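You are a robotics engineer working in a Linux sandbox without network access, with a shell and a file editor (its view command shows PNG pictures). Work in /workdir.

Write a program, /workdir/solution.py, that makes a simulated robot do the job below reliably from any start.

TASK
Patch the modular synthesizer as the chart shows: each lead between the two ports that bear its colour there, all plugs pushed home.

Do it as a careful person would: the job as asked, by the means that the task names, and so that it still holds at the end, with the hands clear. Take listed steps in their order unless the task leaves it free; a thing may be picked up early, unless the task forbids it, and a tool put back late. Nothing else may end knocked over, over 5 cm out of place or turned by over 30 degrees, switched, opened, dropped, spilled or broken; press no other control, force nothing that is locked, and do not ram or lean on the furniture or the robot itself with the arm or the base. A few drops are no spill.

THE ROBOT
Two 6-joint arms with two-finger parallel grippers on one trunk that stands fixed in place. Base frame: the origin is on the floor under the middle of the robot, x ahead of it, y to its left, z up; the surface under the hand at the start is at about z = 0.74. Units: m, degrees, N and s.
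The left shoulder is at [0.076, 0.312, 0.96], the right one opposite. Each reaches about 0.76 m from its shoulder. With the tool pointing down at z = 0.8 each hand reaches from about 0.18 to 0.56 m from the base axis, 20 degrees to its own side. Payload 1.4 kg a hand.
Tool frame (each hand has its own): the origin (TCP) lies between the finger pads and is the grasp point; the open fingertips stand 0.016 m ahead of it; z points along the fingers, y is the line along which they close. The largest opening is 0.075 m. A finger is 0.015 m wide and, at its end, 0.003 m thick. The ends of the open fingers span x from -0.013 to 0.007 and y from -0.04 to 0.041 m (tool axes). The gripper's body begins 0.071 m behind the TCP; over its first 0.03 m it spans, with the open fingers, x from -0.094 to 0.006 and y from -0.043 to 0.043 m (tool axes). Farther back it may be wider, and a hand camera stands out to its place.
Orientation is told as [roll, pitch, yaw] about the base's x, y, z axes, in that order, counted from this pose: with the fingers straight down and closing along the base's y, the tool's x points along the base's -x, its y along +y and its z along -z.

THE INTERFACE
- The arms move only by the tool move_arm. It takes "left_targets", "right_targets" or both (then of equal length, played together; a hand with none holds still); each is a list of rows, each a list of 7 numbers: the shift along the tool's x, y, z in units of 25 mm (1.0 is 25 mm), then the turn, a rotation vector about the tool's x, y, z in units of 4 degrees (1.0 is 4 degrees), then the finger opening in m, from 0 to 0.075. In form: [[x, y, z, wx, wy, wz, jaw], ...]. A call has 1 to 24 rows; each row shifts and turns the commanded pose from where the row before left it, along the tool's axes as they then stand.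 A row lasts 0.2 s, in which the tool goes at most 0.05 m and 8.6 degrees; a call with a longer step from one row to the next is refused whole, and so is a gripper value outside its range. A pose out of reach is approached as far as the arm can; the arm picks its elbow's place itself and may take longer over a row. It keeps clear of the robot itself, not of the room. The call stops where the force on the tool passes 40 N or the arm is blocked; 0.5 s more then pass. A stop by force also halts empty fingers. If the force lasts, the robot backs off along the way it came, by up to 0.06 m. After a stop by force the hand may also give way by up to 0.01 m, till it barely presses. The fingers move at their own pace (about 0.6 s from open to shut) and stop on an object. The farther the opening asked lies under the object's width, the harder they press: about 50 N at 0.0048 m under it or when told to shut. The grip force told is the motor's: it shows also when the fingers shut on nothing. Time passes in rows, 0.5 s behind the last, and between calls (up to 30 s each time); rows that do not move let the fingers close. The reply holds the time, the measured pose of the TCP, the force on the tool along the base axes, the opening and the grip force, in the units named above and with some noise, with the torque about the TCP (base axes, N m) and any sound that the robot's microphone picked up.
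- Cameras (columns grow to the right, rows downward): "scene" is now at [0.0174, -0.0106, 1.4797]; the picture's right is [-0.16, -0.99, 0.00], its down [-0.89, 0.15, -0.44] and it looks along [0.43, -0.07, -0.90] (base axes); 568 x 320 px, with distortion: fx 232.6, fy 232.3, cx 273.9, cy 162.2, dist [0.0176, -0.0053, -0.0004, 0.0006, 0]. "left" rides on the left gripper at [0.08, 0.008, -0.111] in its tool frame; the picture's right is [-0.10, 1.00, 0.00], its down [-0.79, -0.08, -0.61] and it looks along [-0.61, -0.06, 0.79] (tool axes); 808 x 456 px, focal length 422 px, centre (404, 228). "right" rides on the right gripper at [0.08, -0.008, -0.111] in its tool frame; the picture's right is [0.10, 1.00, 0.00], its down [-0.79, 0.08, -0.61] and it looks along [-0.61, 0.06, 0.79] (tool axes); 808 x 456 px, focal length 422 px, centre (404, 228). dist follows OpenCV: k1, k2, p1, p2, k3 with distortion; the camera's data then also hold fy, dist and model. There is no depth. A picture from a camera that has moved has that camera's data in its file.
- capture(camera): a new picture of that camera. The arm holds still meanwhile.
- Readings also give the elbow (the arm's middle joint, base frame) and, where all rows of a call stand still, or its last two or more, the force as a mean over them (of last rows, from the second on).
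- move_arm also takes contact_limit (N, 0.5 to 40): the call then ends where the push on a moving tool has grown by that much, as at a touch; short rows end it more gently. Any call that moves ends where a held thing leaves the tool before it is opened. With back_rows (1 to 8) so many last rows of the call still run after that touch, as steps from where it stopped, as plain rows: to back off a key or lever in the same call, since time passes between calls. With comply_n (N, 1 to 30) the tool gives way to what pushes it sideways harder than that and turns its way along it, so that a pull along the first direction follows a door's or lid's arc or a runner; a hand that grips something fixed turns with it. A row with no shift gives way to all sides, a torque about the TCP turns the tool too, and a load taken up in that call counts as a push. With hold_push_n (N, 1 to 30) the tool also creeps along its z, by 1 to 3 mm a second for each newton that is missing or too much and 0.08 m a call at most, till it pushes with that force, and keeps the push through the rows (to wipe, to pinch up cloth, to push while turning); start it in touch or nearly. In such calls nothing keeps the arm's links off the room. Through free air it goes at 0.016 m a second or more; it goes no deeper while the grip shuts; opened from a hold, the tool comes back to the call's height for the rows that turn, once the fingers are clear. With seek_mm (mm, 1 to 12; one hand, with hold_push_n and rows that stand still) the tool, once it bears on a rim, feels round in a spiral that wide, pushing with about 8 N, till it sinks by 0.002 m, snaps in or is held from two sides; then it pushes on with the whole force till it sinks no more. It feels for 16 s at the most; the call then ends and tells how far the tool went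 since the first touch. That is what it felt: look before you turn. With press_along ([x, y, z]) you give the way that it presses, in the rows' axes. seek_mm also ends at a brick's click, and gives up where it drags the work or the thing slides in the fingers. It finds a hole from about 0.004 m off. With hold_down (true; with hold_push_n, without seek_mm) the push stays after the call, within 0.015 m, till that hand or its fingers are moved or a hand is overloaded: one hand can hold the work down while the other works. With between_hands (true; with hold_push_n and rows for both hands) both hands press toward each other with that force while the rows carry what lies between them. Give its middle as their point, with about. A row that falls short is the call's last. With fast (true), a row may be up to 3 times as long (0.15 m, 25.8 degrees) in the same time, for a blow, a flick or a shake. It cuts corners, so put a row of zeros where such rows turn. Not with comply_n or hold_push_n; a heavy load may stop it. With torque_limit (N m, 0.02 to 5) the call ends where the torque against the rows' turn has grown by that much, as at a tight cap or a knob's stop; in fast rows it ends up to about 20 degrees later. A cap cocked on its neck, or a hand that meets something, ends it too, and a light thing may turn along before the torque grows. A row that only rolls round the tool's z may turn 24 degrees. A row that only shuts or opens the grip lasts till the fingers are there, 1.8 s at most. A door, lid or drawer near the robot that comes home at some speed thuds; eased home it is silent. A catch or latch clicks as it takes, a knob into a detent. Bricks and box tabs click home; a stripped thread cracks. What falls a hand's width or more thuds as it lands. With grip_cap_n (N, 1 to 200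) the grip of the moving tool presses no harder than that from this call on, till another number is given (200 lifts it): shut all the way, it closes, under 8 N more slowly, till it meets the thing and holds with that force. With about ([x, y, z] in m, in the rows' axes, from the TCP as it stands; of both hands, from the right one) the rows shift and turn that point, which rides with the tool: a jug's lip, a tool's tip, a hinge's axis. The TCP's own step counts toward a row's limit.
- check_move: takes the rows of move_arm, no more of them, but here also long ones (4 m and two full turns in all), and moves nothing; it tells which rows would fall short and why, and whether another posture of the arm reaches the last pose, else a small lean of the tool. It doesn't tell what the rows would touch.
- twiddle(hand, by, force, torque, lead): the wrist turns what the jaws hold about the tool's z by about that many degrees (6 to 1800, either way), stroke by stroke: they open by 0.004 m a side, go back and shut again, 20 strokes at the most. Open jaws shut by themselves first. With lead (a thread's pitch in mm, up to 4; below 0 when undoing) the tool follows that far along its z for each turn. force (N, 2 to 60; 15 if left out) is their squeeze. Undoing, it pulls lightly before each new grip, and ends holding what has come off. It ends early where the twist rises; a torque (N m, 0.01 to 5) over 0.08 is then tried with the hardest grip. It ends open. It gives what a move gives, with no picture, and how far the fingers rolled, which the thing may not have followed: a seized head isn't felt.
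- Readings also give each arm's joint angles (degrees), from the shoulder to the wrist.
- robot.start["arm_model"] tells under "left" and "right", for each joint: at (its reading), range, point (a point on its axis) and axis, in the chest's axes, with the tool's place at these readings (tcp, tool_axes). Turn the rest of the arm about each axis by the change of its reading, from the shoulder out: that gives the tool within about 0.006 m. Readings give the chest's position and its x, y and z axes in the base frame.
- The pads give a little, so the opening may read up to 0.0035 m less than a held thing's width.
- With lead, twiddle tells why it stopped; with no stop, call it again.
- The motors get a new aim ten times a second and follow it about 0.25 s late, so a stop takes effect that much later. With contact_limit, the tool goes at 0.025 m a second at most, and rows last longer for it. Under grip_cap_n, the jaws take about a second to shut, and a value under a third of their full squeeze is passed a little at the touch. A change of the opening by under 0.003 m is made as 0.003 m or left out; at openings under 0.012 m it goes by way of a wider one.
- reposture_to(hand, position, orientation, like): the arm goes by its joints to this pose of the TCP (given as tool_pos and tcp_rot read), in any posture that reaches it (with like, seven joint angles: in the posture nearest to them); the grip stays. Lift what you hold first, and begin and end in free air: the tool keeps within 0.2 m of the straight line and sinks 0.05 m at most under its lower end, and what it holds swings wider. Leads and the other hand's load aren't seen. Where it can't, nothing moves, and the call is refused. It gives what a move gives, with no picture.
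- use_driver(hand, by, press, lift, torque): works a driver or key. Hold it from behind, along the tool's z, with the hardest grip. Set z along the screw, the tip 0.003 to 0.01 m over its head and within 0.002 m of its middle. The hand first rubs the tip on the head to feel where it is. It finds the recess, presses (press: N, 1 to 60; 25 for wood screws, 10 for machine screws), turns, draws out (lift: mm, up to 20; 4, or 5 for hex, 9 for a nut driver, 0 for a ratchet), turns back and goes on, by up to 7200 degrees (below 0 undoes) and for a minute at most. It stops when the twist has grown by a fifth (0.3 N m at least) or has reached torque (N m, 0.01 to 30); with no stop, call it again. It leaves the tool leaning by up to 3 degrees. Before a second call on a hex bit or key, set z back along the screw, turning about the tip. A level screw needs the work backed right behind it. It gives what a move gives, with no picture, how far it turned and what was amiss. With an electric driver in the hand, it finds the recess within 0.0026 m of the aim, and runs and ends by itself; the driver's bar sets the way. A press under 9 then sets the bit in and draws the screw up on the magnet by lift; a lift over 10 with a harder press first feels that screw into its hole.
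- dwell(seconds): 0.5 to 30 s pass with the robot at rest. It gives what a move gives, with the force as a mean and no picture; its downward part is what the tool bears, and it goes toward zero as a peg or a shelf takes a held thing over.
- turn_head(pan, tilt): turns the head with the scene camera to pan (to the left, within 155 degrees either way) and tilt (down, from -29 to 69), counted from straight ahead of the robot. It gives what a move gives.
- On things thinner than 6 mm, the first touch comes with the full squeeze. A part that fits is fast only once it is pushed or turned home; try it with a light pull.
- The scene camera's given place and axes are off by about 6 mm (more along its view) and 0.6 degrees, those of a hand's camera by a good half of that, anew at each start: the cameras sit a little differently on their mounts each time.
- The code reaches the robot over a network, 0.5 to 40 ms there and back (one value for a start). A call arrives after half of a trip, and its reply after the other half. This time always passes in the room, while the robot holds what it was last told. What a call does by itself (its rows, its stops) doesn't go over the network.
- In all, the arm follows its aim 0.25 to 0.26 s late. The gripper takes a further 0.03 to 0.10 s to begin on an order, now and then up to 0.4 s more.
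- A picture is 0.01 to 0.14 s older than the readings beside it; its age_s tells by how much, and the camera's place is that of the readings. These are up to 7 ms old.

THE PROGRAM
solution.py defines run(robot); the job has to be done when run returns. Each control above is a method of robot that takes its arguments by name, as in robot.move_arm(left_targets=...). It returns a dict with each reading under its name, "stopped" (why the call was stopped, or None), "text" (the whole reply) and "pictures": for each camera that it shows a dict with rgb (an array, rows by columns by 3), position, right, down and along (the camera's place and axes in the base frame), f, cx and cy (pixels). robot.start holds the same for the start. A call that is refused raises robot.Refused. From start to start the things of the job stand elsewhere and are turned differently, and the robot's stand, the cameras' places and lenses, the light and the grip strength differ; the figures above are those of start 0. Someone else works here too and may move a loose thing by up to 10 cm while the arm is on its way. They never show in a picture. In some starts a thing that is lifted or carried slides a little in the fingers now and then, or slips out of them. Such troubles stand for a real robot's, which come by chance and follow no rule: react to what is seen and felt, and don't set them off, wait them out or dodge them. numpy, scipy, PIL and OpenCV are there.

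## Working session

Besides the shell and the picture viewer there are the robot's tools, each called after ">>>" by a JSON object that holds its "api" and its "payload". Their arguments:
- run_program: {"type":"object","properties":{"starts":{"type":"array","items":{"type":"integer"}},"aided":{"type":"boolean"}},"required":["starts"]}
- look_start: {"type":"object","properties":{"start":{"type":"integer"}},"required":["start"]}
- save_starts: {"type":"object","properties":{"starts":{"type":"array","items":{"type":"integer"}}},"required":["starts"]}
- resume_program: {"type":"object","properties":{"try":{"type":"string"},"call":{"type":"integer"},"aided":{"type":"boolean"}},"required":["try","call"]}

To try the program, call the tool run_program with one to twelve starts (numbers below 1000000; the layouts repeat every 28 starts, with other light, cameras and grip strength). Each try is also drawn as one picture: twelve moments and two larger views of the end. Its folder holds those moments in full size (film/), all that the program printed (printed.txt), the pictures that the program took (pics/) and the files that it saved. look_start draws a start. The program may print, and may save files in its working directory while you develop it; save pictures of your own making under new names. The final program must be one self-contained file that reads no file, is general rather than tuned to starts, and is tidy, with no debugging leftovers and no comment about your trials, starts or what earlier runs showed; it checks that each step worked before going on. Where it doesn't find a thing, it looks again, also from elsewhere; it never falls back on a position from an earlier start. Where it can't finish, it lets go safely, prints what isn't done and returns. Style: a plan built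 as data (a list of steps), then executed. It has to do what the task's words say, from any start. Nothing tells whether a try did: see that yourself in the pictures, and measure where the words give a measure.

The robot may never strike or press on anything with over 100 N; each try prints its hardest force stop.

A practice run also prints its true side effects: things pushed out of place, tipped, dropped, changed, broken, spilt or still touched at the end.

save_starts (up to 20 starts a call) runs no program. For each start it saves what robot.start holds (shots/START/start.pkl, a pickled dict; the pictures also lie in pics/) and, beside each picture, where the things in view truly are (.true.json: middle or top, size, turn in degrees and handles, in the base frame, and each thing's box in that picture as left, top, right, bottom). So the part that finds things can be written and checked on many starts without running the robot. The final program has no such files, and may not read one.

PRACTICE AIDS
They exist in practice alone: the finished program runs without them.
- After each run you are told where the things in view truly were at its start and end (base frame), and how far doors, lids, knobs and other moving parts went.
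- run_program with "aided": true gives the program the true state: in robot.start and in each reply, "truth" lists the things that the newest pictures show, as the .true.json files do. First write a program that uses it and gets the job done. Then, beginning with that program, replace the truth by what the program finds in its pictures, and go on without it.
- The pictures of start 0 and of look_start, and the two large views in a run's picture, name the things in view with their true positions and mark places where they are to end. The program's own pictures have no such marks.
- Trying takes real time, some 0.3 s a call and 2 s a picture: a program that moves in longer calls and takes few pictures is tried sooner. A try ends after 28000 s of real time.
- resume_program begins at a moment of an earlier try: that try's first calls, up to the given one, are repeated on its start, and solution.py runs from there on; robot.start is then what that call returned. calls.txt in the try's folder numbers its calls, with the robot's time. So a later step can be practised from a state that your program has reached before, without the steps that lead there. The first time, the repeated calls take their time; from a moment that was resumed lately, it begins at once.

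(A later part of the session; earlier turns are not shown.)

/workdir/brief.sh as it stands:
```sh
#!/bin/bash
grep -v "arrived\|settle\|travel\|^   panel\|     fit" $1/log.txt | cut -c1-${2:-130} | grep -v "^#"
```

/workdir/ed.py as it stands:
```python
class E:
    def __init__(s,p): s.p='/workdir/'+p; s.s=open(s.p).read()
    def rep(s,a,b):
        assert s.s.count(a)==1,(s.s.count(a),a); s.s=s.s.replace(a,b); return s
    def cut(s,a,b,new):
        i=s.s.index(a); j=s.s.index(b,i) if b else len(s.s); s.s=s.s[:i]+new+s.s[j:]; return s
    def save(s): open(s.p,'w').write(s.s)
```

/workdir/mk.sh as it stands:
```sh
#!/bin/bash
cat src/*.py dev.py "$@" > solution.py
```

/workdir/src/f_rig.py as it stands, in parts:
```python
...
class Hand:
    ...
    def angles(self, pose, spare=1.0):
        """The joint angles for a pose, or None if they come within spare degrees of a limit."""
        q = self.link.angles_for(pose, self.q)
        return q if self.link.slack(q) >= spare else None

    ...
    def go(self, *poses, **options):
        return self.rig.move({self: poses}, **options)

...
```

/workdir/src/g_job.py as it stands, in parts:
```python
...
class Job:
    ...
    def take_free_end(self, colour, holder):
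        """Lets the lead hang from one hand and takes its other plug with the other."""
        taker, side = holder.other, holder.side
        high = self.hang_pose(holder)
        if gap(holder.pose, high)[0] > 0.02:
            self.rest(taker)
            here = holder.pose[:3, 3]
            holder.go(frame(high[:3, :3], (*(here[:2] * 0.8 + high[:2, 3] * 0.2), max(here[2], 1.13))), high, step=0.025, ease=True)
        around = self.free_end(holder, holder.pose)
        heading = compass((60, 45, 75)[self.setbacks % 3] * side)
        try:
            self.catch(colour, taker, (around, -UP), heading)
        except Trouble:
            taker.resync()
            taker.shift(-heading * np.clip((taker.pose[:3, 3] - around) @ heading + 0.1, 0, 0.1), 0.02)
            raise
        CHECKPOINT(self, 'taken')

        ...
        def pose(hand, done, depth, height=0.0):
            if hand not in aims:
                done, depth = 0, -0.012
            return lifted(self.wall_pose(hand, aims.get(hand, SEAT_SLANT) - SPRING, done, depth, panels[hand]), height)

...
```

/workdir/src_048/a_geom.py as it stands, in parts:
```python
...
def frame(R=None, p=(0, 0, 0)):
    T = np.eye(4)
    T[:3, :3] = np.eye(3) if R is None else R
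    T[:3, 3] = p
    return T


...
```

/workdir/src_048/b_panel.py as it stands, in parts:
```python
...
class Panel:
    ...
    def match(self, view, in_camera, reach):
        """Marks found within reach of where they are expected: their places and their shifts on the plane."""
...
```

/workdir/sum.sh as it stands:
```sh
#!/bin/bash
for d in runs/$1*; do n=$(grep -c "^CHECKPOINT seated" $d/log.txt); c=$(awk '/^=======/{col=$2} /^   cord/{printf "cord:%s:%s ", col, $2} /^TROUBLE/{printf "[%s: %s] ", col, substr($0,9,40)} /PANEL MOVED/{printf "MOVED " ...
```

View /workdir/view/a.png

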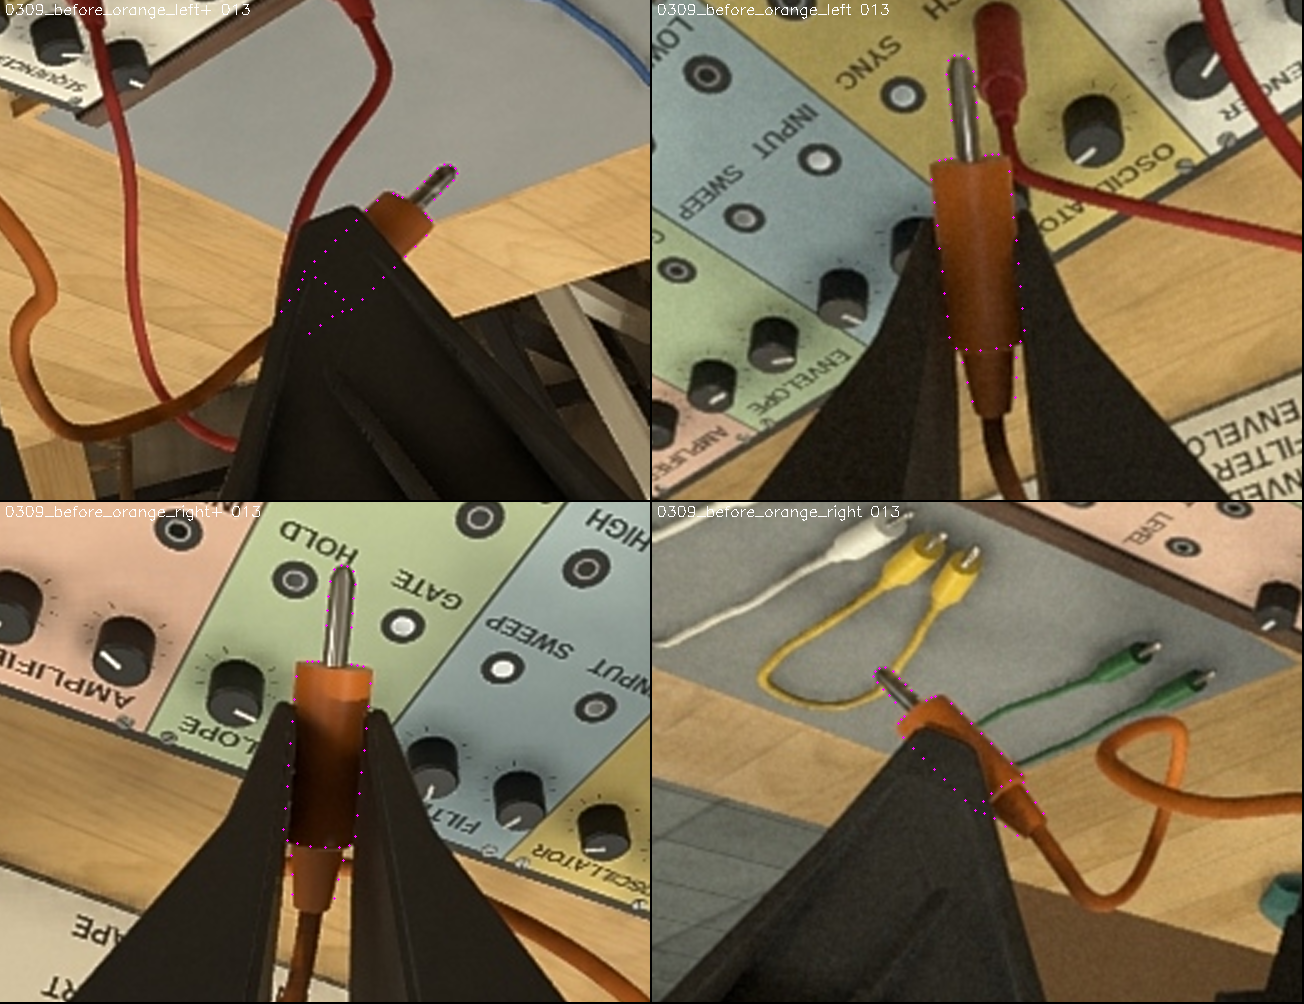

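```bash
cd /workdir && python3 - <<'E'
import glob,re,numpy as np
np.set_printoptions(precision=1,suppress=True,linewidth=200)
rows=[]
for d in sorted(glob.glob('runs/04[0148]*')):
    for l in open(d+'/log.txt'):
        m=re.match(r'   hold (\w+) (\S+) \[(.*?)\] (\S+) \[(.*?)\]',l)
        if m and 45<float(m[4])<80: rows.append((float(m[4]),*map(float,m[5].split())))
rows=np.array(rows); print(len(rows)); print(np.percentile(rows,[0,1,5,25,50,75,95,99,100],axis=0).T); print(rows[np.argsort(-rows[:,2])[:12]].T)
E
cat > e1.py <<'E'
from ed import E
g=E('src/g_job.py')
g.cut('''            here = holder.pose[:3, 3]''','''        around = self.free_end''','''            here = holder.pose[:3, 3]
            raised = [frame(high[:3, :3], (*(here + (high[:3, 3] - here) * share)[:2], max(here[2], 1.13))) for share in (0.2, 0.5, 0.8)]
            holder.go(*[pose for pose in raised if holder.angles(pose, 6.0) is not None][:1], high, step=0.025, ease=True)
''')
g.save()
E
python3 e1.py; ./mk.sh x1.py
```

```text
396
[[ 45.4  49.9  55.7  56.7  58.   61.7  65.3  65.9  79.4]
 [  9.   11.6  13.   14.1  14.9  15.7  16.9  17.6  18.4]
 [-15.8  -5.7  -4.1  -1.4   0.3   1.    1.9   3.9   4.7]]
[[64.1 75.  65.  65.2 64.5 63.9 64.9 65.9 64.3 64.2 65.5 56.5]
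 [15.4 16.3 15.1 15.2 14.6 13.5 15.8 14.4 16.1 15.8 14.6 14.8]
 [ 4.7  4.5  4.2  4.   3.9  3.7  3.4  3.2  3.2  3.2  2.7  2.2]]
```

>>> {"api": "run_program", "payload": {"starts": [500045,500039,500041,500044,500040,500051]}}

```text
start 500045: the program ran to its end; ended at 830 s after 657 calls; force stops 0; side effects: none; picture: runs/053_start500045/film.png
truly, at the start (base frame, m): red patch lead middle [0.38, 0.246, 0.751]; red plug middle [0.357, 0.151, 0.754], turned 29.0 degrees; red plug middle [0.395, 0.149, 0.754], turned 87.0 degrees; orange patch lead middle [0.452, 0.244, 0.751]; orange plug middle [0.429, 0.148, 0.754], turned 36.0 degrees; orange plug middle [0.467, 0.146, 0.754], turned 159.0 degrees; yellow patch lead middle [0.406, -0.466, 0.751]; yellow plug middle [0.385, -0.37, 0.754], turned 93.0 degrees; yellow plug middle [0.423, -0.37, 0.754], turned 145.0 degrees; green patch lead middle [0.476, -0.465, 0.751]; green plug middle [0.455, -0.369, 0.754], turned 166.0 degrees; green plug middle [0.493, -0.368, 0.754], turned 22.0 degrees; blue patch lead middle [0.308, 0.25, 0.751]; blue plug middle [0.285, 0.154, 0.754], turned 35.0 degrees; blue plug middle [0.323, 0.152, 0.754], turned 47.0 degrees; purple patch lead middle [0.266, -0.47, 0.751]
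truly, at the end (base frame, m): red patch lead middle [0.405, -0.001, 0.816]; red plug middle [0.35, 0.027, 0.799], turned 140.0 degrees; red plug middle [0.386, -0.034, 0.799], turned 61.0 degrees; orange patch lead middle [0.394, -0.026, 0.816]; orange plug middle [0.386, 0.027, 0.799], turned 134.0 degrees; orange plug middle [0.35, -0.064, 0.799], turned 98.0 degrees; yellow patch lead middle [0.412, -0.076, 0.825]; yellow plug middle [0.385, -0.095, 0.799], turned 33.0 degrees; yellow plug middle [0.35, -0.034, 0.799], turned 99.0 degrees; green patch lead middle [0.403, -0.09, 0.84]; green plug middle [0.385, -0.156, 0.799], turned 35.0 degrees; green plug middle [0.35, -0.003, 0.799], turned 87.0 degrees; blue patch lead middle [0.415, -0.152, 0.829]; blue plug middle [0.348, -0.186, 0.799], turned 124.0 degrees; blue plug middle [0.385, -0.126, 0.799], turned 132.0 degrees; purple patch lead middle [0.401, -0.146, 0.864]

start 500039: the program ran to its end; ended at 841 s after 680 calls; force stops 0; side effects: none; picture: runs/053_start500039/film.png
truly, at the start (base frame, m): red patch lead middle [0.315, 0.354, 0.751]; red plug middle [0.296, 0.258, 0.754], turned 31.0 degrees; red plug middle [0.334, 0.258, 0.754], turned 90.0 degrees; orange patch lead middle [0.387, 0.355, 0.751]; orange plug middle [0.368, 0.258, 0.754], turned 38.0 degrees; orange plug middle [0.406, 0.258, 0.754], turned 161.0 degrees; yellow patch lead middle [0.342, -0.362, 0.751]; yellow plug middle [0.33, -0.265, 0.754], turned 88.0 degrees; yellow plug middle [0.368, -0.267, 0.754], turned 139.0 degrees; green patch lead middle [0.412, -0.367, 0.751]; green plug middle [0.4, -0.269, 0.754], turned 160.0 degrees; green plug middle [0.438, -0.272, 0.754],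 turned 17.0 degrees; blue patch lead middle [0.243, 0.355, 0.751]; blue plug middle [0.224, 0.258, 0.754], turned 38.0 degrees; blue plug middle [0.262, 0.258, 0.754], turned 50.0 degrees; purple patch lead middle [0.203, -0.353, 0.751]
truly, at the end (base frame, m): red patch lead middle [0.328, 0.136, 0.812]; red plug middle [0.303, 0.078, 0.799], turned 115.0 degrees; red plug middle [0.26, 0.135, 0.799], turned 150.0 degrees; orange patch lead middle [0.332, 0.078, 0.815]; orange plug middle [0.296, 0.139, 0.799], turned 135.0 degrees; orange plug middle [0.271, 0.044, 0.799], turned 101.0 degrees; yellow patch lead middle [0.331, 0.03, 0.823]; yellow plug middle [0.31, 0.018, 0.799], turned 32.0 degrees; yellow plug middle [0.267, 0.074, 0.799], turned 88.0 degrees; green patch lead middle [0.311, 0.014, 0.824]; green plug middle [0.317, -0.043, 0.799], turned 48.0 degrees; green plug middle [0.264, 0.104, 0.799], turned 88.0 degrees; blue patch lead middle [0.353, -0.045, 0.834]; blue plug middle [0.285, -0.078, 0.799], turned 115.0 degrees; blue plug middle [0.314, -0.013, 0.799], turned 147.0 degrees; purple patch lead middle [0.346, -0.039, 0.837]

start 500041: the program ran to its end; ended at 781 s after 625 calls; force stops 0; side effects: none; picture: runs/053_start500041/film.png
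truly, at the start (base frame, m): red patch lead middle [0.315, 0.355, 0.751]; red plug middle [0.296, 0.258, 0.754], turned 31.0 degrees; red plug middle [0.334, 0.258, 0.754], turned 90.0 degrees; orange patch lead middle [0.387, 0.355, 0.751]; orange plug middle [0.368, 0.258, 0.754], turned 38.0 degrees; orange plug middle [0.406, 0.258, 0.754], turned 161.0 degrees; yellow patch lead middle [0.333, -0.365, 0.751]; yellow plug middle [0.322, -0.268, 0.754], turned 87.0 degrees; yellow plug middle [0.36, -0.271, 0.754], turned 139.0 degrees; green patch lead middle [0.403, -0.371, 0.751]; green plug middle [0.392, -0.273, 0.754], turned 160.0 degrees; green plug middle [0.43, -0.276, 0.754], turned 17.0 degrees; blue patch lead middle [0.243, 0.355, 0.751]; blue plug middle [0.224, 0.258, 0.754], turned 38.0 degrees; blue plug middle [0.262, 0.258, 0.754], turned 50.0 degrees; purple patch lead middle [0.194, -0.355, 0.751]
truly, at the end (base frame, m): red patch lead middle [0.342, 0.133, 0.812]; red plug middle [0.318, 0.074, 0.799], turned 132.0 degrees; red plug middle [0.275, 0.131, 0.799], turned 135.0 degrees; orange patch lead middle [0.351, 0.087, 0.815]; orange plug middle [0.311, 0.135, 0.799], turned 146.0 degrees; orange plug middle [0.285, 0.04, 0.799], turned 91.0 degrees; yellow patch lead middle [0.354, 0.05, 0.829]; yellow plug middle [0.282, 0.07, 0.799], turned 68.0 degrees; yellow plug middle [0.324, 0.014, 0.799], turned 59.0 degrees; green patch lead middle [0.329, 0.013, 0.825]; green plug middle [0.331, -0.047, 0.799], turned 31.0 degrees; green plug middle [0.278, 0.101, 0.799], turned 102.0 degrees; blue patch lead middle [0.366, -0.052, 0.834]; blue plug middle [0.299, -0.081, 0.799], turned 129.0 degrees; blue plug middle [0.328, -0.017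, 0.799], turned 128.0 degrees; purple patch lead middle [0.361, -0.037, 0.843]

start 500044: the program ran to its end; ended at 825 s after 659 calls; force stops 0; side effects: none; picture: runs/053_start500044/film.png
truly, at the start (base frame, m): red patch lead middle [0.385, 0.33, 0.751]; red plug middle [0.358, 0.236, 0.754], turned 27.0 degrees; red plug middle [0.396, 0.233, 0.754], turned 85.0 degrees; orange patch lead middle [0.457, 0.325, 0.751]; orange plug middle [0.43, 0.23, 0.754], turned 34.0 degrees; orange plug middle [0.468, 0.227, 0.754], turned 157.0 degrees; yellow patch lead middle [0.395, -0.436, 0.751]; yellow plug middle [0.373, -0.34, 0.754], turned 94.0 degrees; yellow plug middle [0.411, -0.339, 0.754], turned 145.0 degrees; green patch lead middle [0.465, -0.434, 0.751]; green plug middle [0.443, -0.338, 0.754], turned 166.0 degrees; green plug middle [0.481, -0.337, 0.754], turned 23.0 degrees; blue patch lead middle [0.314, 0.337, 0.751]; blue plug middle [0.286, 0.242, 0.754], turned 33.0 degrees; blue plug middle [0.324, 0.239, 0.754], turned 45.0 degrees; purple patch lead middle [0.255, -0.44, 0.751]
truly, at the end (base frame, m): red patch lead middle [0.361, 0.074, 0.816]; red plug middle [0.306, 0.092, 0.799], turned 135.0 degrees; red plug middle [0.347, 0.034, 0.799], turned 96.0 degrees; orange patch lead middle [0.374, 0.048, 0.824]; orange plug middle [0.342, 0.095, 0.799], turned 148.0 degrees; orange plug middle [0.314, 0.0, 0.799], turned 93.0 degrees; yellow patch lead middle [0.371, -0.013, 0.823]; yellow plug middle [0.352, -0.027, 0.799], turned 49.0 degrees; yellow plug middle [0.311, 0.031, 0.799], turned 87.0 degrees; green patch lead middle [0.356, -0.029, 0.824]; green plug middle [0.358, -0.088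, 0.799], turned 34.0 degrees; green plug middle [0.309, 0.061, 0.799], turned 86.0 degrees; blue patch lead middle [0.398, -0.084, 0.829]; blue plug middle [0.324, -0.121, 0.799], turned 112.0 degrees; blue plug middle [0.355, -0.057, 0.799], turned 129.0 degrees; purple patch lead middle [0.389, -0.082, 0.837]

start 500040: the program ran to its end; ended at 799 s after 625 calls; force stops 0; side effects: none; picture: runs/053_start500040/film.png
truly, at the start (base frame, m): red patch lead middle [0.377, 0.273, 0.751]; red plug middle [0.352, 0.178, 0.754], turned 27.0 degrees; red plug middle [0.39, 0.175, 0.754], turned 85.0 degrees; orange patch lead middle [0.45, 0.268, 0.751]; orange plug middle [0.424, 0.173, 0.754], turned 34.0 degrees; orange plug middle [0.462, 0.17, 0.754], turned 157.0 degrees; yellow patch lead middle [0.374, -0.494, 0.751]; yellow plug middle [0.363, -0.396, 0.754], turned 87.0 degrees; yellow plug middle [0.401, -0.399, 0.754], turned 139.0 degrees; green patch lead middle [0.444, -0.5, 0.751]; green plug middle [0.433, -0.402, 0.754], turned 160.0 degrees; green plug middle [0.471, -0.405, 0.754], turned 16.0 degrees; blue patch lead middle [0.306, 0.278, 0.751]; blue plug middle [0.28, 0.183, 0.754], turned 34.0 degrees; blue plug middle [0.318, 0.18, 0.754], turned 46.0 degrees; purple patch lead middle [0.235, -0.482, 0.751]
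truly, at the end (base frame, m): red patch lead middle [0.404, -0.001, 0.815]; red plug middle [0.349, 0.027, 0.799], turned 134.0 degrees; red plug middle [0.383, -0.035, 0.799], turned 98.0 degrees; orange patch lead middle [0.413, -0.025, 0.823]; orange plug middle [0.385, 0.025, 0.799], turned 151.0 degrees; orange plug middle [0.346, -0.065, 0.799], turned 86.0 degrees; yellow patch lead middle [0.404, -0.085, 0.823]; yellow plug middle [0.381, -0.096, 0.799], turned 30.0 degrees; yellow plug middle [0.347, -0.034, 0.799], turned 89.0 degrees; green patch lead middle [0.378, -0.064, 0.855]; green plug middle [0.38, -0.157, 0.799], turned 34.0 degrees; green plug middle [0.348, -0.004, 0.799], turned 86.0 degrees; blue patch lead middle [0.413, -0.161, 0.837]; blue plug middle [0.343, -0.187, 0.799], turned 134.0 degrees; blue plug middle [0.38, -0.127, 0.799], turned 121.0 degrees; purple patch lead middle [0.407, -0.151, 0.855]

start 500051: the program ran to its end; ended at 788 s after 626 calls; force stops 0; side effects: none; picture: runs/053_start500051/film.png
truly, at the start (base frame, m): red patch lead middle [0.37, 0.339, 0.751]; red plug middle [0.355, 0.242, 0.754], turned 34.0 degrees; red plug middle [0.393, 0.244, 0.754], turned 92.0 degrees; orange patch lead middle [0.443, 0.342, 0.751]; orange plug middle [0.427, 0.245, 0.754], turned 41.0 degrees; orange plug middle [0.465, 0.246, 0.754], turned 164.0 degrees; yellow patch lead middle [0.391, -0.398, 0.751]; yellow plug middle [0.376, -0.301, 0.754], turned 90.0 degrees; yellow plug middle [0.414, -0.302, 0.754], turned 141.0 degrees; green patch lead middle [0.461, -0.401, 0.751]; green plug middle [0.446, -0.304, 0.754], turned 162.0 degrees; green plug middle [0.484, -0.305, 0.754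], turned 19.0 degrees; blue patch lead middle [0.299, 0.337, 0.751]; blue plug middle [0.283, 0.239, 0.754], turned 40.0 degrees; blue plug middle [0.321, 0.241, 0.754], turned 52.0 degrees; purple patch lead middle [0.251, -0.393, 0.751]
truly, at the end (base frame, m): red patch lead middle [0.424, 0.072, 0.816]; red plug middle [0.369, 0.093, 0.799], turned 128.0 degrees; red plug middle [0.407, 0.033, 0.799], turned 95.0 degrees; orange patch lead middle [0.415, 0.043, 0.814]; orange plug middle [0.405, 0.094, 0.799], turned 132.0 degrees; orange plug middle [0.373, 0.001, 0.799], turned 89.0 degrees; yellow patch lead middle [0.405, -0.029, 0.814]; yellow plug middle [0.41, -0.028, 0.799], turned 35.0 degrees; yellow plug middle [0.371, 0.032, 0.799], turned 102.0 degrees; green patch lead middle [0.407, -0.029, 0.825]; green plug middle [0.413, -0.089, 0.799], turned 34.0 degrees; green plug middle [0.37, 0.062, 0.799], turned 84.0 degrees; blue patch lead middle [0.447, -0.096, 0.838]; blue plug middle [0.378, -0.121, 0.799], turned 132.0 degrees; blue plug middle [0.411, -0.058, 0.799], turned 136.0 degrees; purple patch lead middle [0.441, -0.08, 0.847]
```

```bash
cd /workdir; ./sum.sh 053; python3 t42.py 053; cat > t49.py <<'E'
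import glob,re,sys,numpy as np
np.set_printoptions(precision=1,suppress=True,linewidth=200)
rows=[]
for d in sorted(sum((glob.glob(f'runs/{p}*') for p in sys.argv[1:]),[])):
    sh=[]; last={}
    for l in open(d+'/log.txt'):
        m=re.match(r'   short \[(.*?)\] \[(.*?)\]',l)
        if m: sh.append((list(map(float,m[1].split())),list(map(float,m[2].split()))))
        m=re.match(r'   hold (\w+) \S+ \[.*?\] (\S+) \[(.*?)\]',l)
        if m:
            i=m[1]=='right'; v=(float(m[2]),*map(float,m[3].split()))
            if sh and len(sh[0][0])==2: rows.append((i,sh[0][1][i],sh[0][0][i],sh[-1][0][i],len(sh),v[0]-sh[0][1][i],v[1],v[2],last[i][0],last[i][2]))
            if sh and i: 
                if len(sh[0][0])==1: print(d,'single',sh,last)
                sh=[]
            last[i]=v
rows=np.array(rows)
for i in (0,1):
    r=rows[rows[:,0]==i]; print(i,len(r),'aim first last n slant-aim ahead outside slant0 outside0'); print(np.percentile(r[:,1:],[0,10,25,50,75,90,100],axis=0).T)
A=np.c_[np.ones(len(rows)),rows[:,3],rows[:,1]-16,rows[:,8]-60,rows[:,9]]; x=np.linalg.lstsq(A,rows[:,5],rcond=None)[0]; print(np.round(x,2).tolist(),np.std(A@x-rows[:,5]))
E
python3 t49.py 053; grep -h "tip - port" runs/053*/log.txt | awk '{print $(NF-2),$NF}' | sort | uniq -c; grep -h standing runs/053*/log.txt | awk '{print $4,$5,$6}' | sort -k2 -n | head -20
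```

```text
053_start500039 seats=14 taken=7 wall=17 nose=0 [yellow: a plug does not turn in the fingers] cord:blue:44  faults {} 0  
053_start500040 seats=14 taken=7 wall=9 nose=1  faults {} 0  
053_start500041 seats=14 taken=7 wall=13 nose=0  faults {} 0  
053_start500044 seats=15 taken=7 wall=10 nose=0 [green: a plug does not turn in the fingers] [white: the plug has slid in the fingers] pop  faults {} 0  
053_start500045 seats=14 taken=8 wall=7 nose=2  faults {} 0  
053_start500051 seats=14 taken=8 wall=8 nose=0 [yellow: a plug has slipped out] cord:yellow:249 cord:blue:240  faults {} 0  
88
12 18 19 first 1.0 any 1.0 lat 4.5
18 22 30 first 1.0 any 1.0 lat 6.0
22 26 20 first 1.0 any 1.0 lat 7.3
26 30 13 first 0.92 any 0.92 lat 8.5
30 45 4 first 0.5 any 0.5 lat 9.4
053_start500040 blue left 27.2 0.9 cord 0 seek 1 stops 0 False [12.2] None
053_start500045 white left 31.9 1.7 cord 0 seek 1 stops 0 False [11.5] None
053_start500045 white left 33.5 2.1 cord 0 seek 1 stops 0 False [12.0] None
runs/053_start500039 single [([0.5], [9.0])] {False: (14.2, 15.6, 3.3), True: (22.5, 13.8, 1.0)}
runs/053_start500039 single [([3.6], [11.0]), ([2.9], [11.0]), ([1.1], [11.0]), ([-0.2], [11.0])] {False: (18.3, 14.1, 1.7), True: (16.1, 15.6, 2.9)}
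runs/053_start500039 single [([1.4], [11.0]), ([1.5], [11.0]), ([0.8], [11.0])] {False: (17.9, 14.0, 1.8), True: (16.1, 15.7, 3.0)}
runs/053_start500039 single [([1.4], [11.0]), ([1.4], [11.0]), ([1.3], [11.0]), ([0.7], [11.0])] {False: (18.1, 14.1, 1.7), True: (15.6, 15.6, 2.7)}
runs/053_start500039 single [([1.1], [11.0]), ([1.1], [11.0]), ([0.5], [11.0])] {False: (16.6, 14.1, 1.9), True: (15.8, 15.7, 2.7)}
runs/053_start500039 single [([3.1], [11.0]), ([1.5], [11.0]), ([0.6], [11.0])] {False: (19.8, 15.7, 1.8), True: (26.6, 11.5, 2.1)}
runs/053_start500039 single [([1.2], [11.0]), ([1.2], [11.0]), ([0.7], [11.0])] {False: (16.8, 15.7, 1.9), True: (28.1, 11.4, 2.6)}
runs/053_start500039 single [([1.8], [13.0]), ([1.6], [13.0]), ([1.1], [13.0]), ([0.3], [13.0])] {False: (16.7, 15.7, 3.2), True: (21.9, 13.7, 0.9)}
runs/053_start500039 single [([2.0], [13.0]), ([1.2], [13.0]), ([-0.1], [13.0])] {False: (18.7, 13.1, 1.0), True: (25.7, 13.1, 2.9)}
runs/053_start500039 single [([3.5], [15.0]), ([1.7], [15.0]), ([0.5], [15.0])] {False: (18.2, 18.7, 4.5), True: (22.5, 15.2, 2.4)}
runs/053_start500040 single [([-2.1], [16.0])] {False: (57.2, 16.0, -1.0), True: (20.9, 14.7, 2.4)}
runs/053_start500040 single [([11.0], [16.0]), ([9.2], [16.0]), ([4.9], [16.0]), ([-0.1], [16.0])] {False: (26.3, 15.0, 0.9), True: (21.0, 14.8, 2.4)}
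runs/053_start500041 single [([2.2], [9.0]), ([1.8], [9.0]), ([1.1], [9.0]), ([0.6], [9.0])] {False: (17.2, 14.8, 2.9), True: (25.8, 15.5, 2.6)}
runs/053_start500041 single [([0.8], [9.0])] {False: (14.3, 15.0, 3.2), True: (25.6, 15.7, 2.7)}
runs/053_start500041 single [([3.3], [13.0]), ([2.0], [13.0]), ([-0.8], [13.0])] {False: (21.2, 15.9, 3.9), True: (25.2, 15.9, 2.2)}
runs/053_start500041 single [([1.0], [11.0]), ([0.8], [11.0])] {False: (17.7, 16.0, 2.5), True: (23.3, 13.3, 1.1)}
runs/053_start500041 single [([-0.1], [11.0])] {False: (12.8, 16.2, 2.7), True: (24.9, 13.4, 1.7)}
runs/053_start500041 single [([3.7], [11.0]), ([1.5], [11.0]), ([-0.6], [11.0])] {False: (14.2, 15.8, 5.5), True: (24.2, 14.3, 2.5)}
runs/053_start500044 single [([11.4], [16.0]), ([10.0], [16.0]), ([6.4], [16.0]), ([3.2], [16.0]), ([-0.9], [16.0])] {False: (27.2, 13.0, 2.8), True: (23.5, 15.2, 3.1)}
runs/053_start500044 single [([3.1], [16.0]), ([2.5], [16.0]), ([1.3], [16.0]), ([0.9], [16.0])] {False: (25.0, 13.0, 2.7), True: (24.3, 15.1, 3.3)}
runs/053_start500044 single [([2.5], [16.0]), ([2.1], [16.0]), ([1.6], [16.0]), ([1.6], [16.0]), ([-0.1], [16.0])] {False: (22.6, 13.2, 3.2), True: (23.9, 15.3, 3.2)}
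runs/053_start500051 single [([8.0], [16.0]), ([5.4], [16.0]), ([1.3], [16.0]), ([-1.0], [16.0])] {False: (17.8, 14.8, -0.2), True: (24.1, 14.5, 1.7)}
0 42 aim first last n slant-aim ahead outside slant0 outside0
[[ 9.  11.  16.  16.  16.  16.  26. ]
 [-2.   3.7  5.9  9.6 11.2 13.  15.6]
 [-8.  -2.2 -1.4 -0.2  0.2  0.7  6.7]
 [ 3.   3.   4.   4.   5.   6.   6. ]
 [-1.4  1.1  2.4  4.7  9.1 12.7 43. ]
 [12.4 13.4 14.  15.1 16.  18.  19.8]
 [-2.   0.2  1.1  2.2  3.2  4.7  6.3]
 [55.7 55.9 56.2 60.5 63.5 64.4 66.9]
 [-4.6 -2.1 -1.2  1.   1.5  2.5  4.4]]
1 42 aim first last n slant-aim ahead outside slant0 outside0
[[11.  16.  16.  16.  16.  16.  16. ]
 [ 1.8  6.4  7.8 10.2 13.  13.9 14.4]
 [-6.2 -2.1 -1.7 -0.8  0.3  0.7  4.6]
 [ 3.   3.   4.   4.   5.   6.   6. ]
 [-2.9  2.4  4.9  6.5  8.8 10.7 12.3]
 [11.3 13.1 13.7 14.4 15.4 15.9 18.5]
 [ 0.1  0.7  1.2  2.1  2.5  3.1  8.4]
 [55.6 56.  56.5 57.2 61.4 64.8 66. ]
 [-5.  -3.5 -2.1  0.3  0.6  0.9  1.4]]
[6.93, 0.07, -0.67, 0.34, -0.33] 6.641245751378602
     43 -35 0.04
      2 -50 0.04
      1 -65 0.02
     42 35 0.02
red 0.34 -0.5
red 0.4 -0.5
red 0.4 0.0
white 0.42 0.5
blue 0.43 0.0
blue 0.44 0.0
blue 0.44 0.5
red 0.45 -0.5
yellow 0.46 0.0
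white 0.47 0.0
white 0.48 -0.5
white 0.48 0.0
white 0.48 0.0
yellow 0.48 -0.5
white 0.49 0.0
orange 0.5 0.0
red 0.5 -0.5
orange 0.51 -0.5
orange 0.51 0.0
white 0.51 0.0
```

View /workdir/runs/053_start500039/film.png

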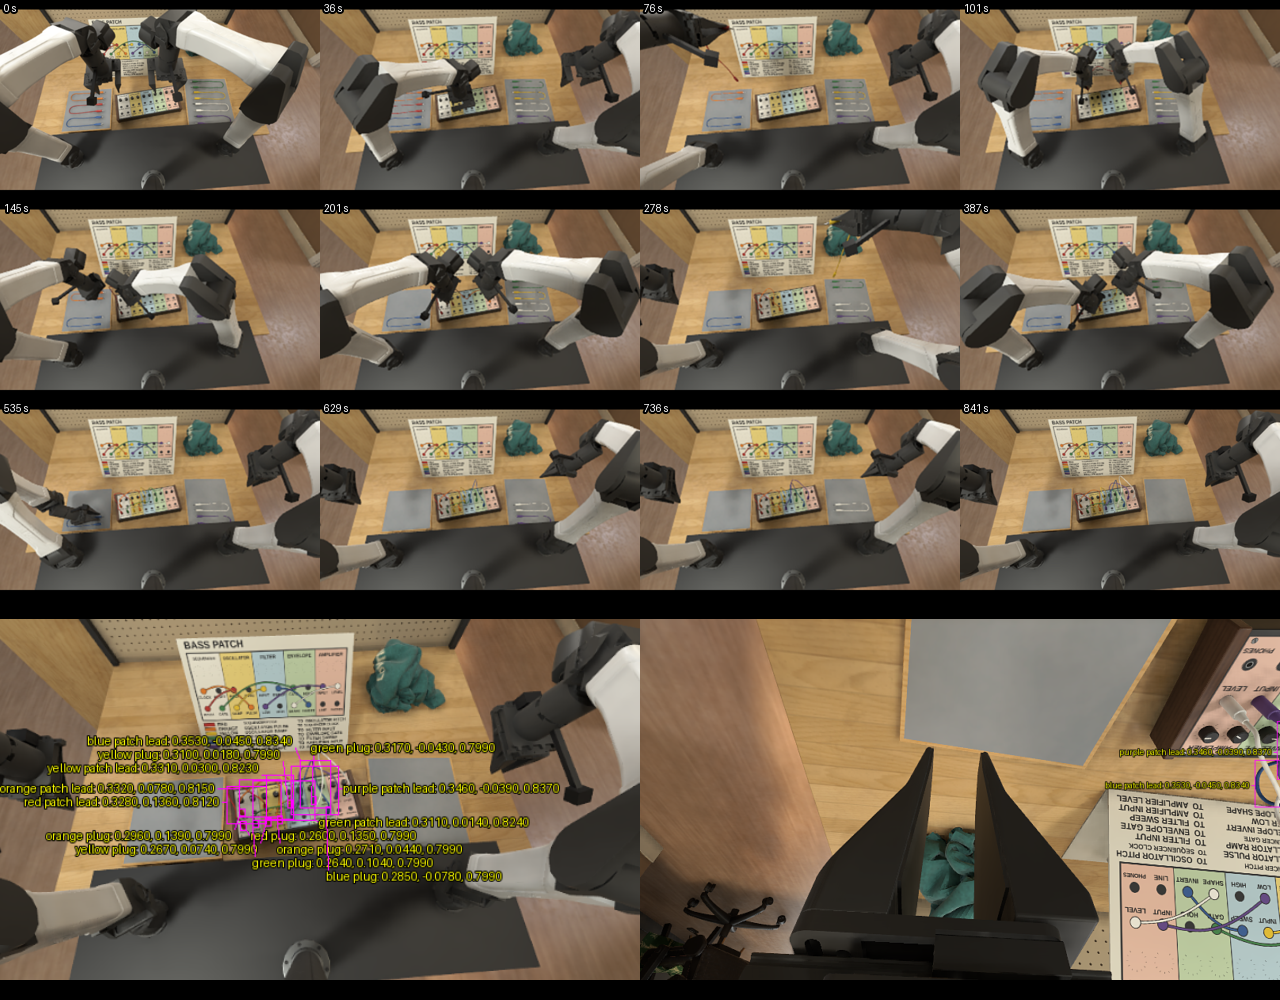

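```bash
cd /workdir && grep -v "arrived\|settle\|travel\|^   panel" runs/053_start500051/log.txt | grep -B22 -A3 "TROUBLE" | cut -c1-250; echo ------; grep -v "arrived\|settle\|travel\|^   panel" runs/053_start500044/log.txt | grep -B32 -A3 "TROUBLE the plug has slid" | cut -c1-200
```

```text
#227 capture left 
   caught 0.67 62.7 [15.7 -1.8]
CHECKPOINT taken 227
#228 move_arm t=292.1  L 15 [0.3719, 0.072, 0.98] F[-1.0, 0.1, -0.2] w0.0098/52.2 R 15 [0.3675, -0.114, 0.9757] F[-0.8, -0.5, -0.7] w0.0096/51.9  
#229 move_arm t=293.3  L 3 [0.3693, 0.0717, 0.9111] F[0.4, -0.5, 1.3] w0.0098/52.6 R 3 [0.3665, -0.1142, 0.9064] F[0.6, 0.0, 2.2] w0.0096/52.2  
#230 dwell t=294.3 {'seconds': 0.5}  
#231 capture left 
#232 capture right 
     fit 2 (0.003, 0.003, 9) [0.72 0.69]
   hold left True [10.1 -0.2 19.3] 61.1 [15.8 -0.4] tilt 49.2 
     fit 2 (0.003, 0.003, 9) [0.65 0.65]
   hold right True [ 7.7  0.1 20.4] 56.6 [14.4  0.6] tilt 44.7 
#233 move_arm t=299.1  L 8 [0.5016, 0.0737, 0.8077] F[-4.7, 2.7, 1.1] w0.0098/51.9 R 8 [0.5046, -0.1011, 0.806] F[3.7, 1.2, -0.7] w0.0096/52.0  
CHECKPOINT wall 233
#234 move_arm t=300.3 {'grip_cap_n': 3} L 1 [0.5025, 0.0736, 0.8077] F[-0.4, -1.1, 0.9] w0.0106/6.5 R 1 [0.5066, -0.1014, 0.8076] F[-0.2, 0.6, 1.6] w0.0103/6.5  
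#235 move_arm t=303.6 {'contact_limit': 25} L 11 [0.4896, 0.0735, 0.8178] F[4.5, -0.6, 0.6] w0.0106/5.0 R 11 [0.4952, -0.1025, 0.8146] F[-2.3, -2.1, 0.2] w0.0106/5.0  
   short [12.6  9.9] [16. 16.]
#236 move_arm t=304.4  L 1 [0.4876, 0.0738, 0.817] F[9.4, -3.0, -0.6] w0.0108/5.5 R 1 [0.4892, -0.1036, 0.8114] F[7.6, 1.9, 0.0] w0.0108/6.1  
   short [10.6  3.9] [16. 16.]
#237 move_arm t=305.1  L 1 [0.4837, 0.0735, 0.8168] F[8.4, -1.3, 0.4] w0.0108/5.6 R 1 [0.4859, -0.1041, 0.8114] F[6.3, 1.6, -0.3] w0.0106/5.3  
   short [6.7 0.6] [16. 16.]
#238 move_arm t=306.9  L 1 [0.4623, 0.0755, 0.8152] F[-1.3, 0.0, 0.0] w0.0/33.1 R 1 [0.4882, -0.1041, 0.8115] F[0.1, -0.3, -0.1] w0.0106/4.9 stopped in row 1 (left hand): the held thing left the tool; the commanded pose is now the measured one 
TROUBLE a plug has slipped out
CHECKPOINT trouble 238
#239 move_arm t=307.8 {'grip_cap_n': 200} L 1 [0.4624, 0.075, 0.8153] F[-2.3, 1.5, -1.4] w0.0221/0.1  
#240 move_arm t=309.1 {'grip_cap_n': 200} R 1 [0.488, -0.1042, 0.8115] F[-2.1, -2.1, -1.3] w0.0096/51.7  
------
     fit 2 (0.003, 0.003, 9) [0.49 0.36]
     fit 2 (0.007, 0.004, 22) [0.49 0.37]
   hold right True [ 0.9 -0.1 24.5] 28.3 [13.3  1.6] tilt 16.8 
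CHECKPOINT turned 594
#595 move_arm t=748.8  L 7 [0.3079, -0.0966, 0.848] F[-0.4, -0.1, 1.6] w0.0096/55.9 R 7 [0.3607, -0.2621, 0.8747] F[0.0, 0.8, 0.0] w0.0096/55.8  
CHECKPOINT over 595
#596 dwell t=749.9 {'seconds': 0.5}  
#597 capture left 
#598 capture right 
     fit 2 (0.002, 0.0012, 4) [0.54 0.52]
   hold left True [-1.7 -0.1 31. ] 24.8 [18.2  5.9] tilt 0.7 
   tip - port [ 0.1 -2.8 11. ] [-0.01 -0.   -1.  ] heading -35 ahead 0.04
#599 move_arm t=752.0  L 1 [0.305, -0.0932, 0.8417] F[1.9, -2.4, -0.8] w0.0096/55.6  
#600 move_arm t=752.8  L 1 [0.3066, -0.0946, 0.8438] F[-0.3, 0.3, -0.5] w0.0096/56.0  
#601 move_arm t=753.5  L 1 [0.3063, -0.0941, 0.8414] F[0.4, -0.9, 0.5] w0.0096/56.3  
#602 move_arm t=754.3  L 1 [0.3062, -0.094, 0.84] F[0.2, 0.6, -0.8] w0.0096/55.9  
#603 move_arm t=755.9 {'contact_limit': 8} L 10 [0.3066, -0.0935, 0.8367] F[-0.1, 1.2, 0.4] w0.0096/55.8 stopped in row 5 (left hand): the force on the tool changed by as much as was asked; the comman
   nose 13.8 [-0.3  0.4  0. ]
#604 move_arm t=758.9 {'hold_push_n': 24, 'seek_mm': 6} L 4 [0.3066, -0.095, 0.8221] F[-2.8, 4.6, 4.2] w0.0096/55.8 stopped in row 4 (left hand): it sank and bears again, or is held from two sides; th
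   nose -0.7 True
#605 move_arm t=759.9  L 1 [0.3074, -0.0941, 0.8205] F[-1.4, 1.8, 0.6] w0.0195/0.0  
#606 move_arm t=761.0  L 3 [0.2642, -0.0625, 0.8791] F[1.5, -3.7, -1.1] w0.0195/0.0  
CHECKPOINT seated 606
#607 move_arm t=763.2  L 7 [0.3869, -0.0174, 0.8822] F[-0.3, -0.1, 1.6] w0.0195/0.0 R 7 [0.3575, -0.1884, 0.8299] F[0.4, -0.2, 2.4] w0.0096/56.1  
CHECKPOINT over 607
#608 dwell t=764.2 {'seconds': 0.5}  
#609 capture left 
#610 capture right 
     fit 2 (0.002, 0.0012, 4) [0.34 0.15]
     fit 2 (0.007, 0.004, 22) [0.4  0.19]
     fit 1 (0.002, 0.0012, 4) [0.41 0.09]
   hold right False [ 0.9 -0.1 24.5] 28.3 [13.3  1.6] tilt 0.6 
TROUBLE the plug has slid in the fingers
CHECKPOINT trouble 610
#611 move_arm t=766.8 {'grip_cap_n': 200} L 1 [0.3865, -0.0177, 0.8813] F[-1.5, 1.5, -0.3] w0.0224/0.1  
#612 move_arm t=767.5 {'grip_cap_n': 200} R 1 [0.3573, -0.1884, 0.829] F[-0.2, 0.3, 1.7] w0.0096/56.2  
```

```bash
cd /workdir && ./brief.sh runs/053_start500045 | grep -v "plug \|CHECKPOINT over\|CHECKPOINT seated" | awk '/=== (green|blue|purple|white)/{p=1} /=== check/{p=0} p' | cut -c1-110; ./brief.sh runs/053_start500040 | grep -B8 -A14 "short \[-2.1\]"
```

```text
======= green
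CHECKPOINT picked 318
   hanging 0.74 [  2.7  -2.3 -11.2] [ 0.05  0.02 -1.  ] [-20.1   1.2  95.7] 
   hanging 0.77 [-0.3 -0.5  0.1] [ 0.05  0.02 -1.  ] [-26.2   1.3  42.4] 
   hanging 0.81 [-0.4  0.2  0.1] [ 0.05  0.02 -1.  ] [-3.6  1.6  2.6] 
   caught 0.59 63.9 [16.6 -2.8]
CHECKPOINT taken 333
   hold left True [11.4 -0.2 18.5] 61.4 [16.6 -1.7] tilt 49.6 
   hold right True [ 8.7  0.1 20.6] 56.9 [15.4  0.3] tilt 44.6 
CHECKPOINT wall 339
   short [15.6  7.1] [16. 16.]
   short [14.2  3.2] [16. 16.]
   short [12.7 -0.4] [16. 16.]
   short [ 8.2 -0.5] [16. 16.]
   short [ 2.8 -0.5] [16. 16.]
   short [-2.7 -0.6] [16. 16.]
   hold left True [-0.7 -0.1 26.2] 17.3 [14.6  1.1] tilt 5.4 
   hold right True [-1.   0.1 27.8] 18.8 [15.9  2.2] tilt 7.0 
CHECKPOINT turned 351
   hold left True [-0.5  0.1 26. ] 18.5 [14.4  1.1] tilt 1.2 
   tip - port [ 4.  -1.9 12.9] [-0.02 -0.   -1.  ] heading -35 ahead 0.04
   nose 8.6 [ 1.5  1.7 -5.2]
   nose -2.2 True
   hold right True [-1.   0.  27.8] 18.8 [16.   2.3] tilt 0.3 
   tip - port [-0.6 -1.6 10.4] [ 0.01  0.   -1.  ] heading 35 ahead 0.02
   nose 5.4 [ 0.1 -0.1 -8.4]
   nose -1.8 True
CHECKPOINT done 378
======= blue
CHECKPOINT picked 393
   hanging 0.64 [ 4.9  2.4 -0.1] [-0.02 -0.14 -0.99] [-33.   -2.6  95. ] 
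   hanging 0.71 [0.2 0.7 0.7] [ 0.03 -0.03 -1.  ] [-26.    0.3  39.2] 
   hanging 0.7 [-1.8 -1.6  0.1] [ 0.01 -0.09 -1.  ] [-0.4  0.8  1.7] 
   caught 0.52 61.6 [15.9 -6.8]
   hanging 0.7 [-1.8 -0.  -0.2] [ 0.03 -0.04 -1.  ] [-1.8  1.3 -2.1] 
   caught 0.54 61.4 [14.6 -2.1]
CHECKPOINT taken 417
   hold left True [ 6.1 -0.1 20.4] 55.9 [13.1  1.3] tilt 44.0 
   hold right True [10.1 -0.1 16.1] 65.2 [14.5 -2.2] tilt 53.2 
CHECKPOINT wall 423
   short [10.6 14.4] [24. 16.]
   short [ 6.3 13.2] [24. 16.]
   short [ 1.1 11.4] [24. 16.]
   short [-0.2  6. ] [24. 16.]
   short [-0.3 -1.9] [24. 16.]
   hold left True [-0.1 -0.3 25.3] 23.5 [13.8  1.7] tilt 11.8 
   hold right True [-1.1  0.2 25. ] 26.7 [12.9  3.3] tilt 15.0 
CHECKPOINT turned 434
   hold left True [ 0.1 -0.2 24.6] 25.3 [13.1  1.7] tilt 2.1 
   tip - port [ 0.2 -0.2 12.3] [-0.03  0.02 -1.  ] heading -35 ahead 0.04
   nose 7.9 [-0.8  0.4 -5.9]
   nose -3.2 True
   hold right True [-1.1 -0.  25. ] 26.6 [12.9  3.2] tilt 0.5 
   tip - port [-2.6 -2.8  7.5] [-0.01  0.   -1.  ] heading 35 ahead 0.02
   nose 5.5 [ 0.8 -0.8 -8.3]
   nose -2.1 True
CHECKPOINT done 465
======= purple
CHECKPOINT picked 480
   hanging 0.7 [0.7 0.7 6.9] [ 0.02  0.07 -1.  ] [-32.5   7.5  89.4] 
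   hanging 0.75 [ 2.3 -1.1  0.1] [ 0.04  0.02 -1.  ] [-24.1   6.8  45.5] 
   hanging 0.73 [0.2 0.2 0.2] [ 0.05  0.02 -1.  ] [1.9 1.  2.5] 
   caught 0.56 62.4 [13.9  0.6]
CHECKPOINT taken 496
   hold left True [10.3 -0.2 16.7] 66.9 [15.  -1.3] tilt 54.4 
   hold right True [ 8.5 -0.1 20.6] 57.6 [15.1  0.5] tilt 44.8 
CHECKPOINT wall 502
   short [15.  10.5] [16. 16.]
   short [13.9  7.2] [16. 16.]
   short [12.3  0.7] [16. 16.]
   short [ 7.8 -0.8] [16. 16.]
   short [ 1.5 -1.9] [16. 16.]
   short [-2.  -2.1] [16. 16.]
   hold left True [-0.3 -0.2 23.9] 21.8 [12.4  1. ] tilt 9.6 
   hold right True [-1.8  0.2 27.9] 19.0 [15.7  3.1] tilt 7.7 
CHECKPOINT turned 514
   hold left True [-0.4 -0.1 24. ] 21.8 [12.5  1.1] tilt 0.6 
   tip - port [ 1.2 -3.5 15.1] [ 0.   -0.01 -1.  ] heading -35 ahead 0.04
   nose 11.3 [-0.2 -0.3 -2.5]
   nose -3.5 True
   hold right True [-1.7  0.  28. ] 19.2 [15.8  3.1] tilt 0.7 
   tip - port [-2.5 -0.3 15.3] [-0.01 -0.   -1.  ] heading 35 ahead 0.02
   nose 5.0 [ 0.4 -0.8 -8.8]
   nose -1.8 True
CHECKPOINT done 545
======= white
CHECKPOINT picked 560
   hanging 0.77 [-5.5 10.1 -1.1] [-0.03  0.14 -0.99] [-17.1   2.   82.7] 
   hanging 0.66 [ 2.  -3.4 -1.3] [ 0.03  0.02 -1.  ] [-22.5   2.1  45.9] 
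   hanging 0.56 [ 2.6 -2.9  0.4] [ 0.01  0.07 -1.  ] [0.7 0.3 8.5] 
   hanging 0.63 [-0.8  1.5 -0.1] [ 0.01  0.06 -1.  ] [3.9 0.5 0.4] 
   caught 0.57 63.5 [16.1 -0.8]
CHECKPOINT taken 579
   hold left True [ 9.8 -0.2 19.6] 63.8 [15.7  0.8] tilt 52.3 
   hold right True [ 8.8 -0.  21.8] 56.5 [16.1  1.1] tilt 44.5 
CHECKPOINT wall 585
   short [ 9.4 12. ] [26. 16.]
   short [4.7 8.4] [26. 16.]
   short [-0.9  3.3] [26. 16.]
   short [-1.4 -1. ] [26. 16.]
   hold left True [ 0.9 -0.1 27.1] 24.6 [15.8  1.8] tilt 12.9 
   hold right True [-0.4  0.3 28.6] 18.2 [16.9  1.8] tilt 6.4 
CHECKPOINT turned 595
   hold left True [ 2.8 -0.  26. ] 31.9 [15.4  1.7] tilt 7.6 
   tip - port [-3.5  4.3 13.2] [-0.11  0.07 -0.99] heading -35 ahead 0.04
   nose 13.9 [-0.9  0.8  0.1]
   nose 13.6 [ 0.8  0.9 -0.2]
   nose 11.5 False
   hold left True [ 2.4 -0.2 25.5] 33.5 [14.8  2.1] tilt 1.9 
   tip - port [-2.5 -0.5 15.6] [-0.03  0.01 -1.  ] heading -50 ahead 0.04
   nose 14.5 [0.6 0.1 0.7]
   nose 12.0 False
   hold left True [ 1.3 -0.2 26.1] 27.0 [15.   1.7] tilt 6.4 
   tip - port [ 1.  -3.8 14.6] [ 0.04 -0.1  -0.99] heading -65 ahead 0.02
   nose 13.5 [ 0.1  0.4 -0.3]
   nose -0.3 True
   hold right True [-0.4  0.  28.7] 18.3 [17.   1.8] tilt 1.1 
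   tip - port [-3.6 -1.7 16.4] [-0.01 -0.02 -1.  ] heading 35 ahead 0.02
   nose 4.7 [ 0.   0.6 -9.1]
   nose -2.1 True
CHECKPOINT done 652
======= green
======= blue
======= purple
======= white
   hold right True [ 7.7  0.  20.5] 56.8 [14.5  0.7] tilt 45.0 
CHECKPOINT wall 317
   short [-2.   9.9] [16. 16.]
   short [-2.1  6.3] [16. 16.]
   short [-2.2 -0.8] [16. 16.]
   hold left True [10.2 -0.2 20. ] 57.7 [16.3 -0.8] tilt 45.9 
   hold right True [-1.   0.2 26.6] 20.9 [14.7  2.4] tilt 9.4 
CHECKPOINT wall 327
   short [-2.1] [16.]
   hold left True [10.  -0.4 19.8] 57.2 [16. -1.] tilt 45.2 
   hold right True [-0.9  0.1 26.7] 21.0 [14.8  2.4] tilt 9.4 
CHECKPOINT wall 335
   short [11.] [16.]
   short [9.2] [16.]
   short [4.9] [16.]
   short [-0.1] [16.]
   hold left True [ 1.8 -0.3 25.8] 26.3 [15.   0.9] tilt 14.8 
   hold right True [-0.9  0.1 26.8] 21.0 [14.9  2.4] tilt 9.5 
CHECKPOINT turned 345
CHECKPOINT over 346
   hold left True [ 2.  -0.2 25. ] 28.3 [14.3  0.9] tilt 2.2 
   tip - port [-1.3  1.3  8.8] [-0.03  0.02 -1.  ] heading -35 ahead 0.04
   nose 5.9 [-0.8 -0.2 -7.9]
```

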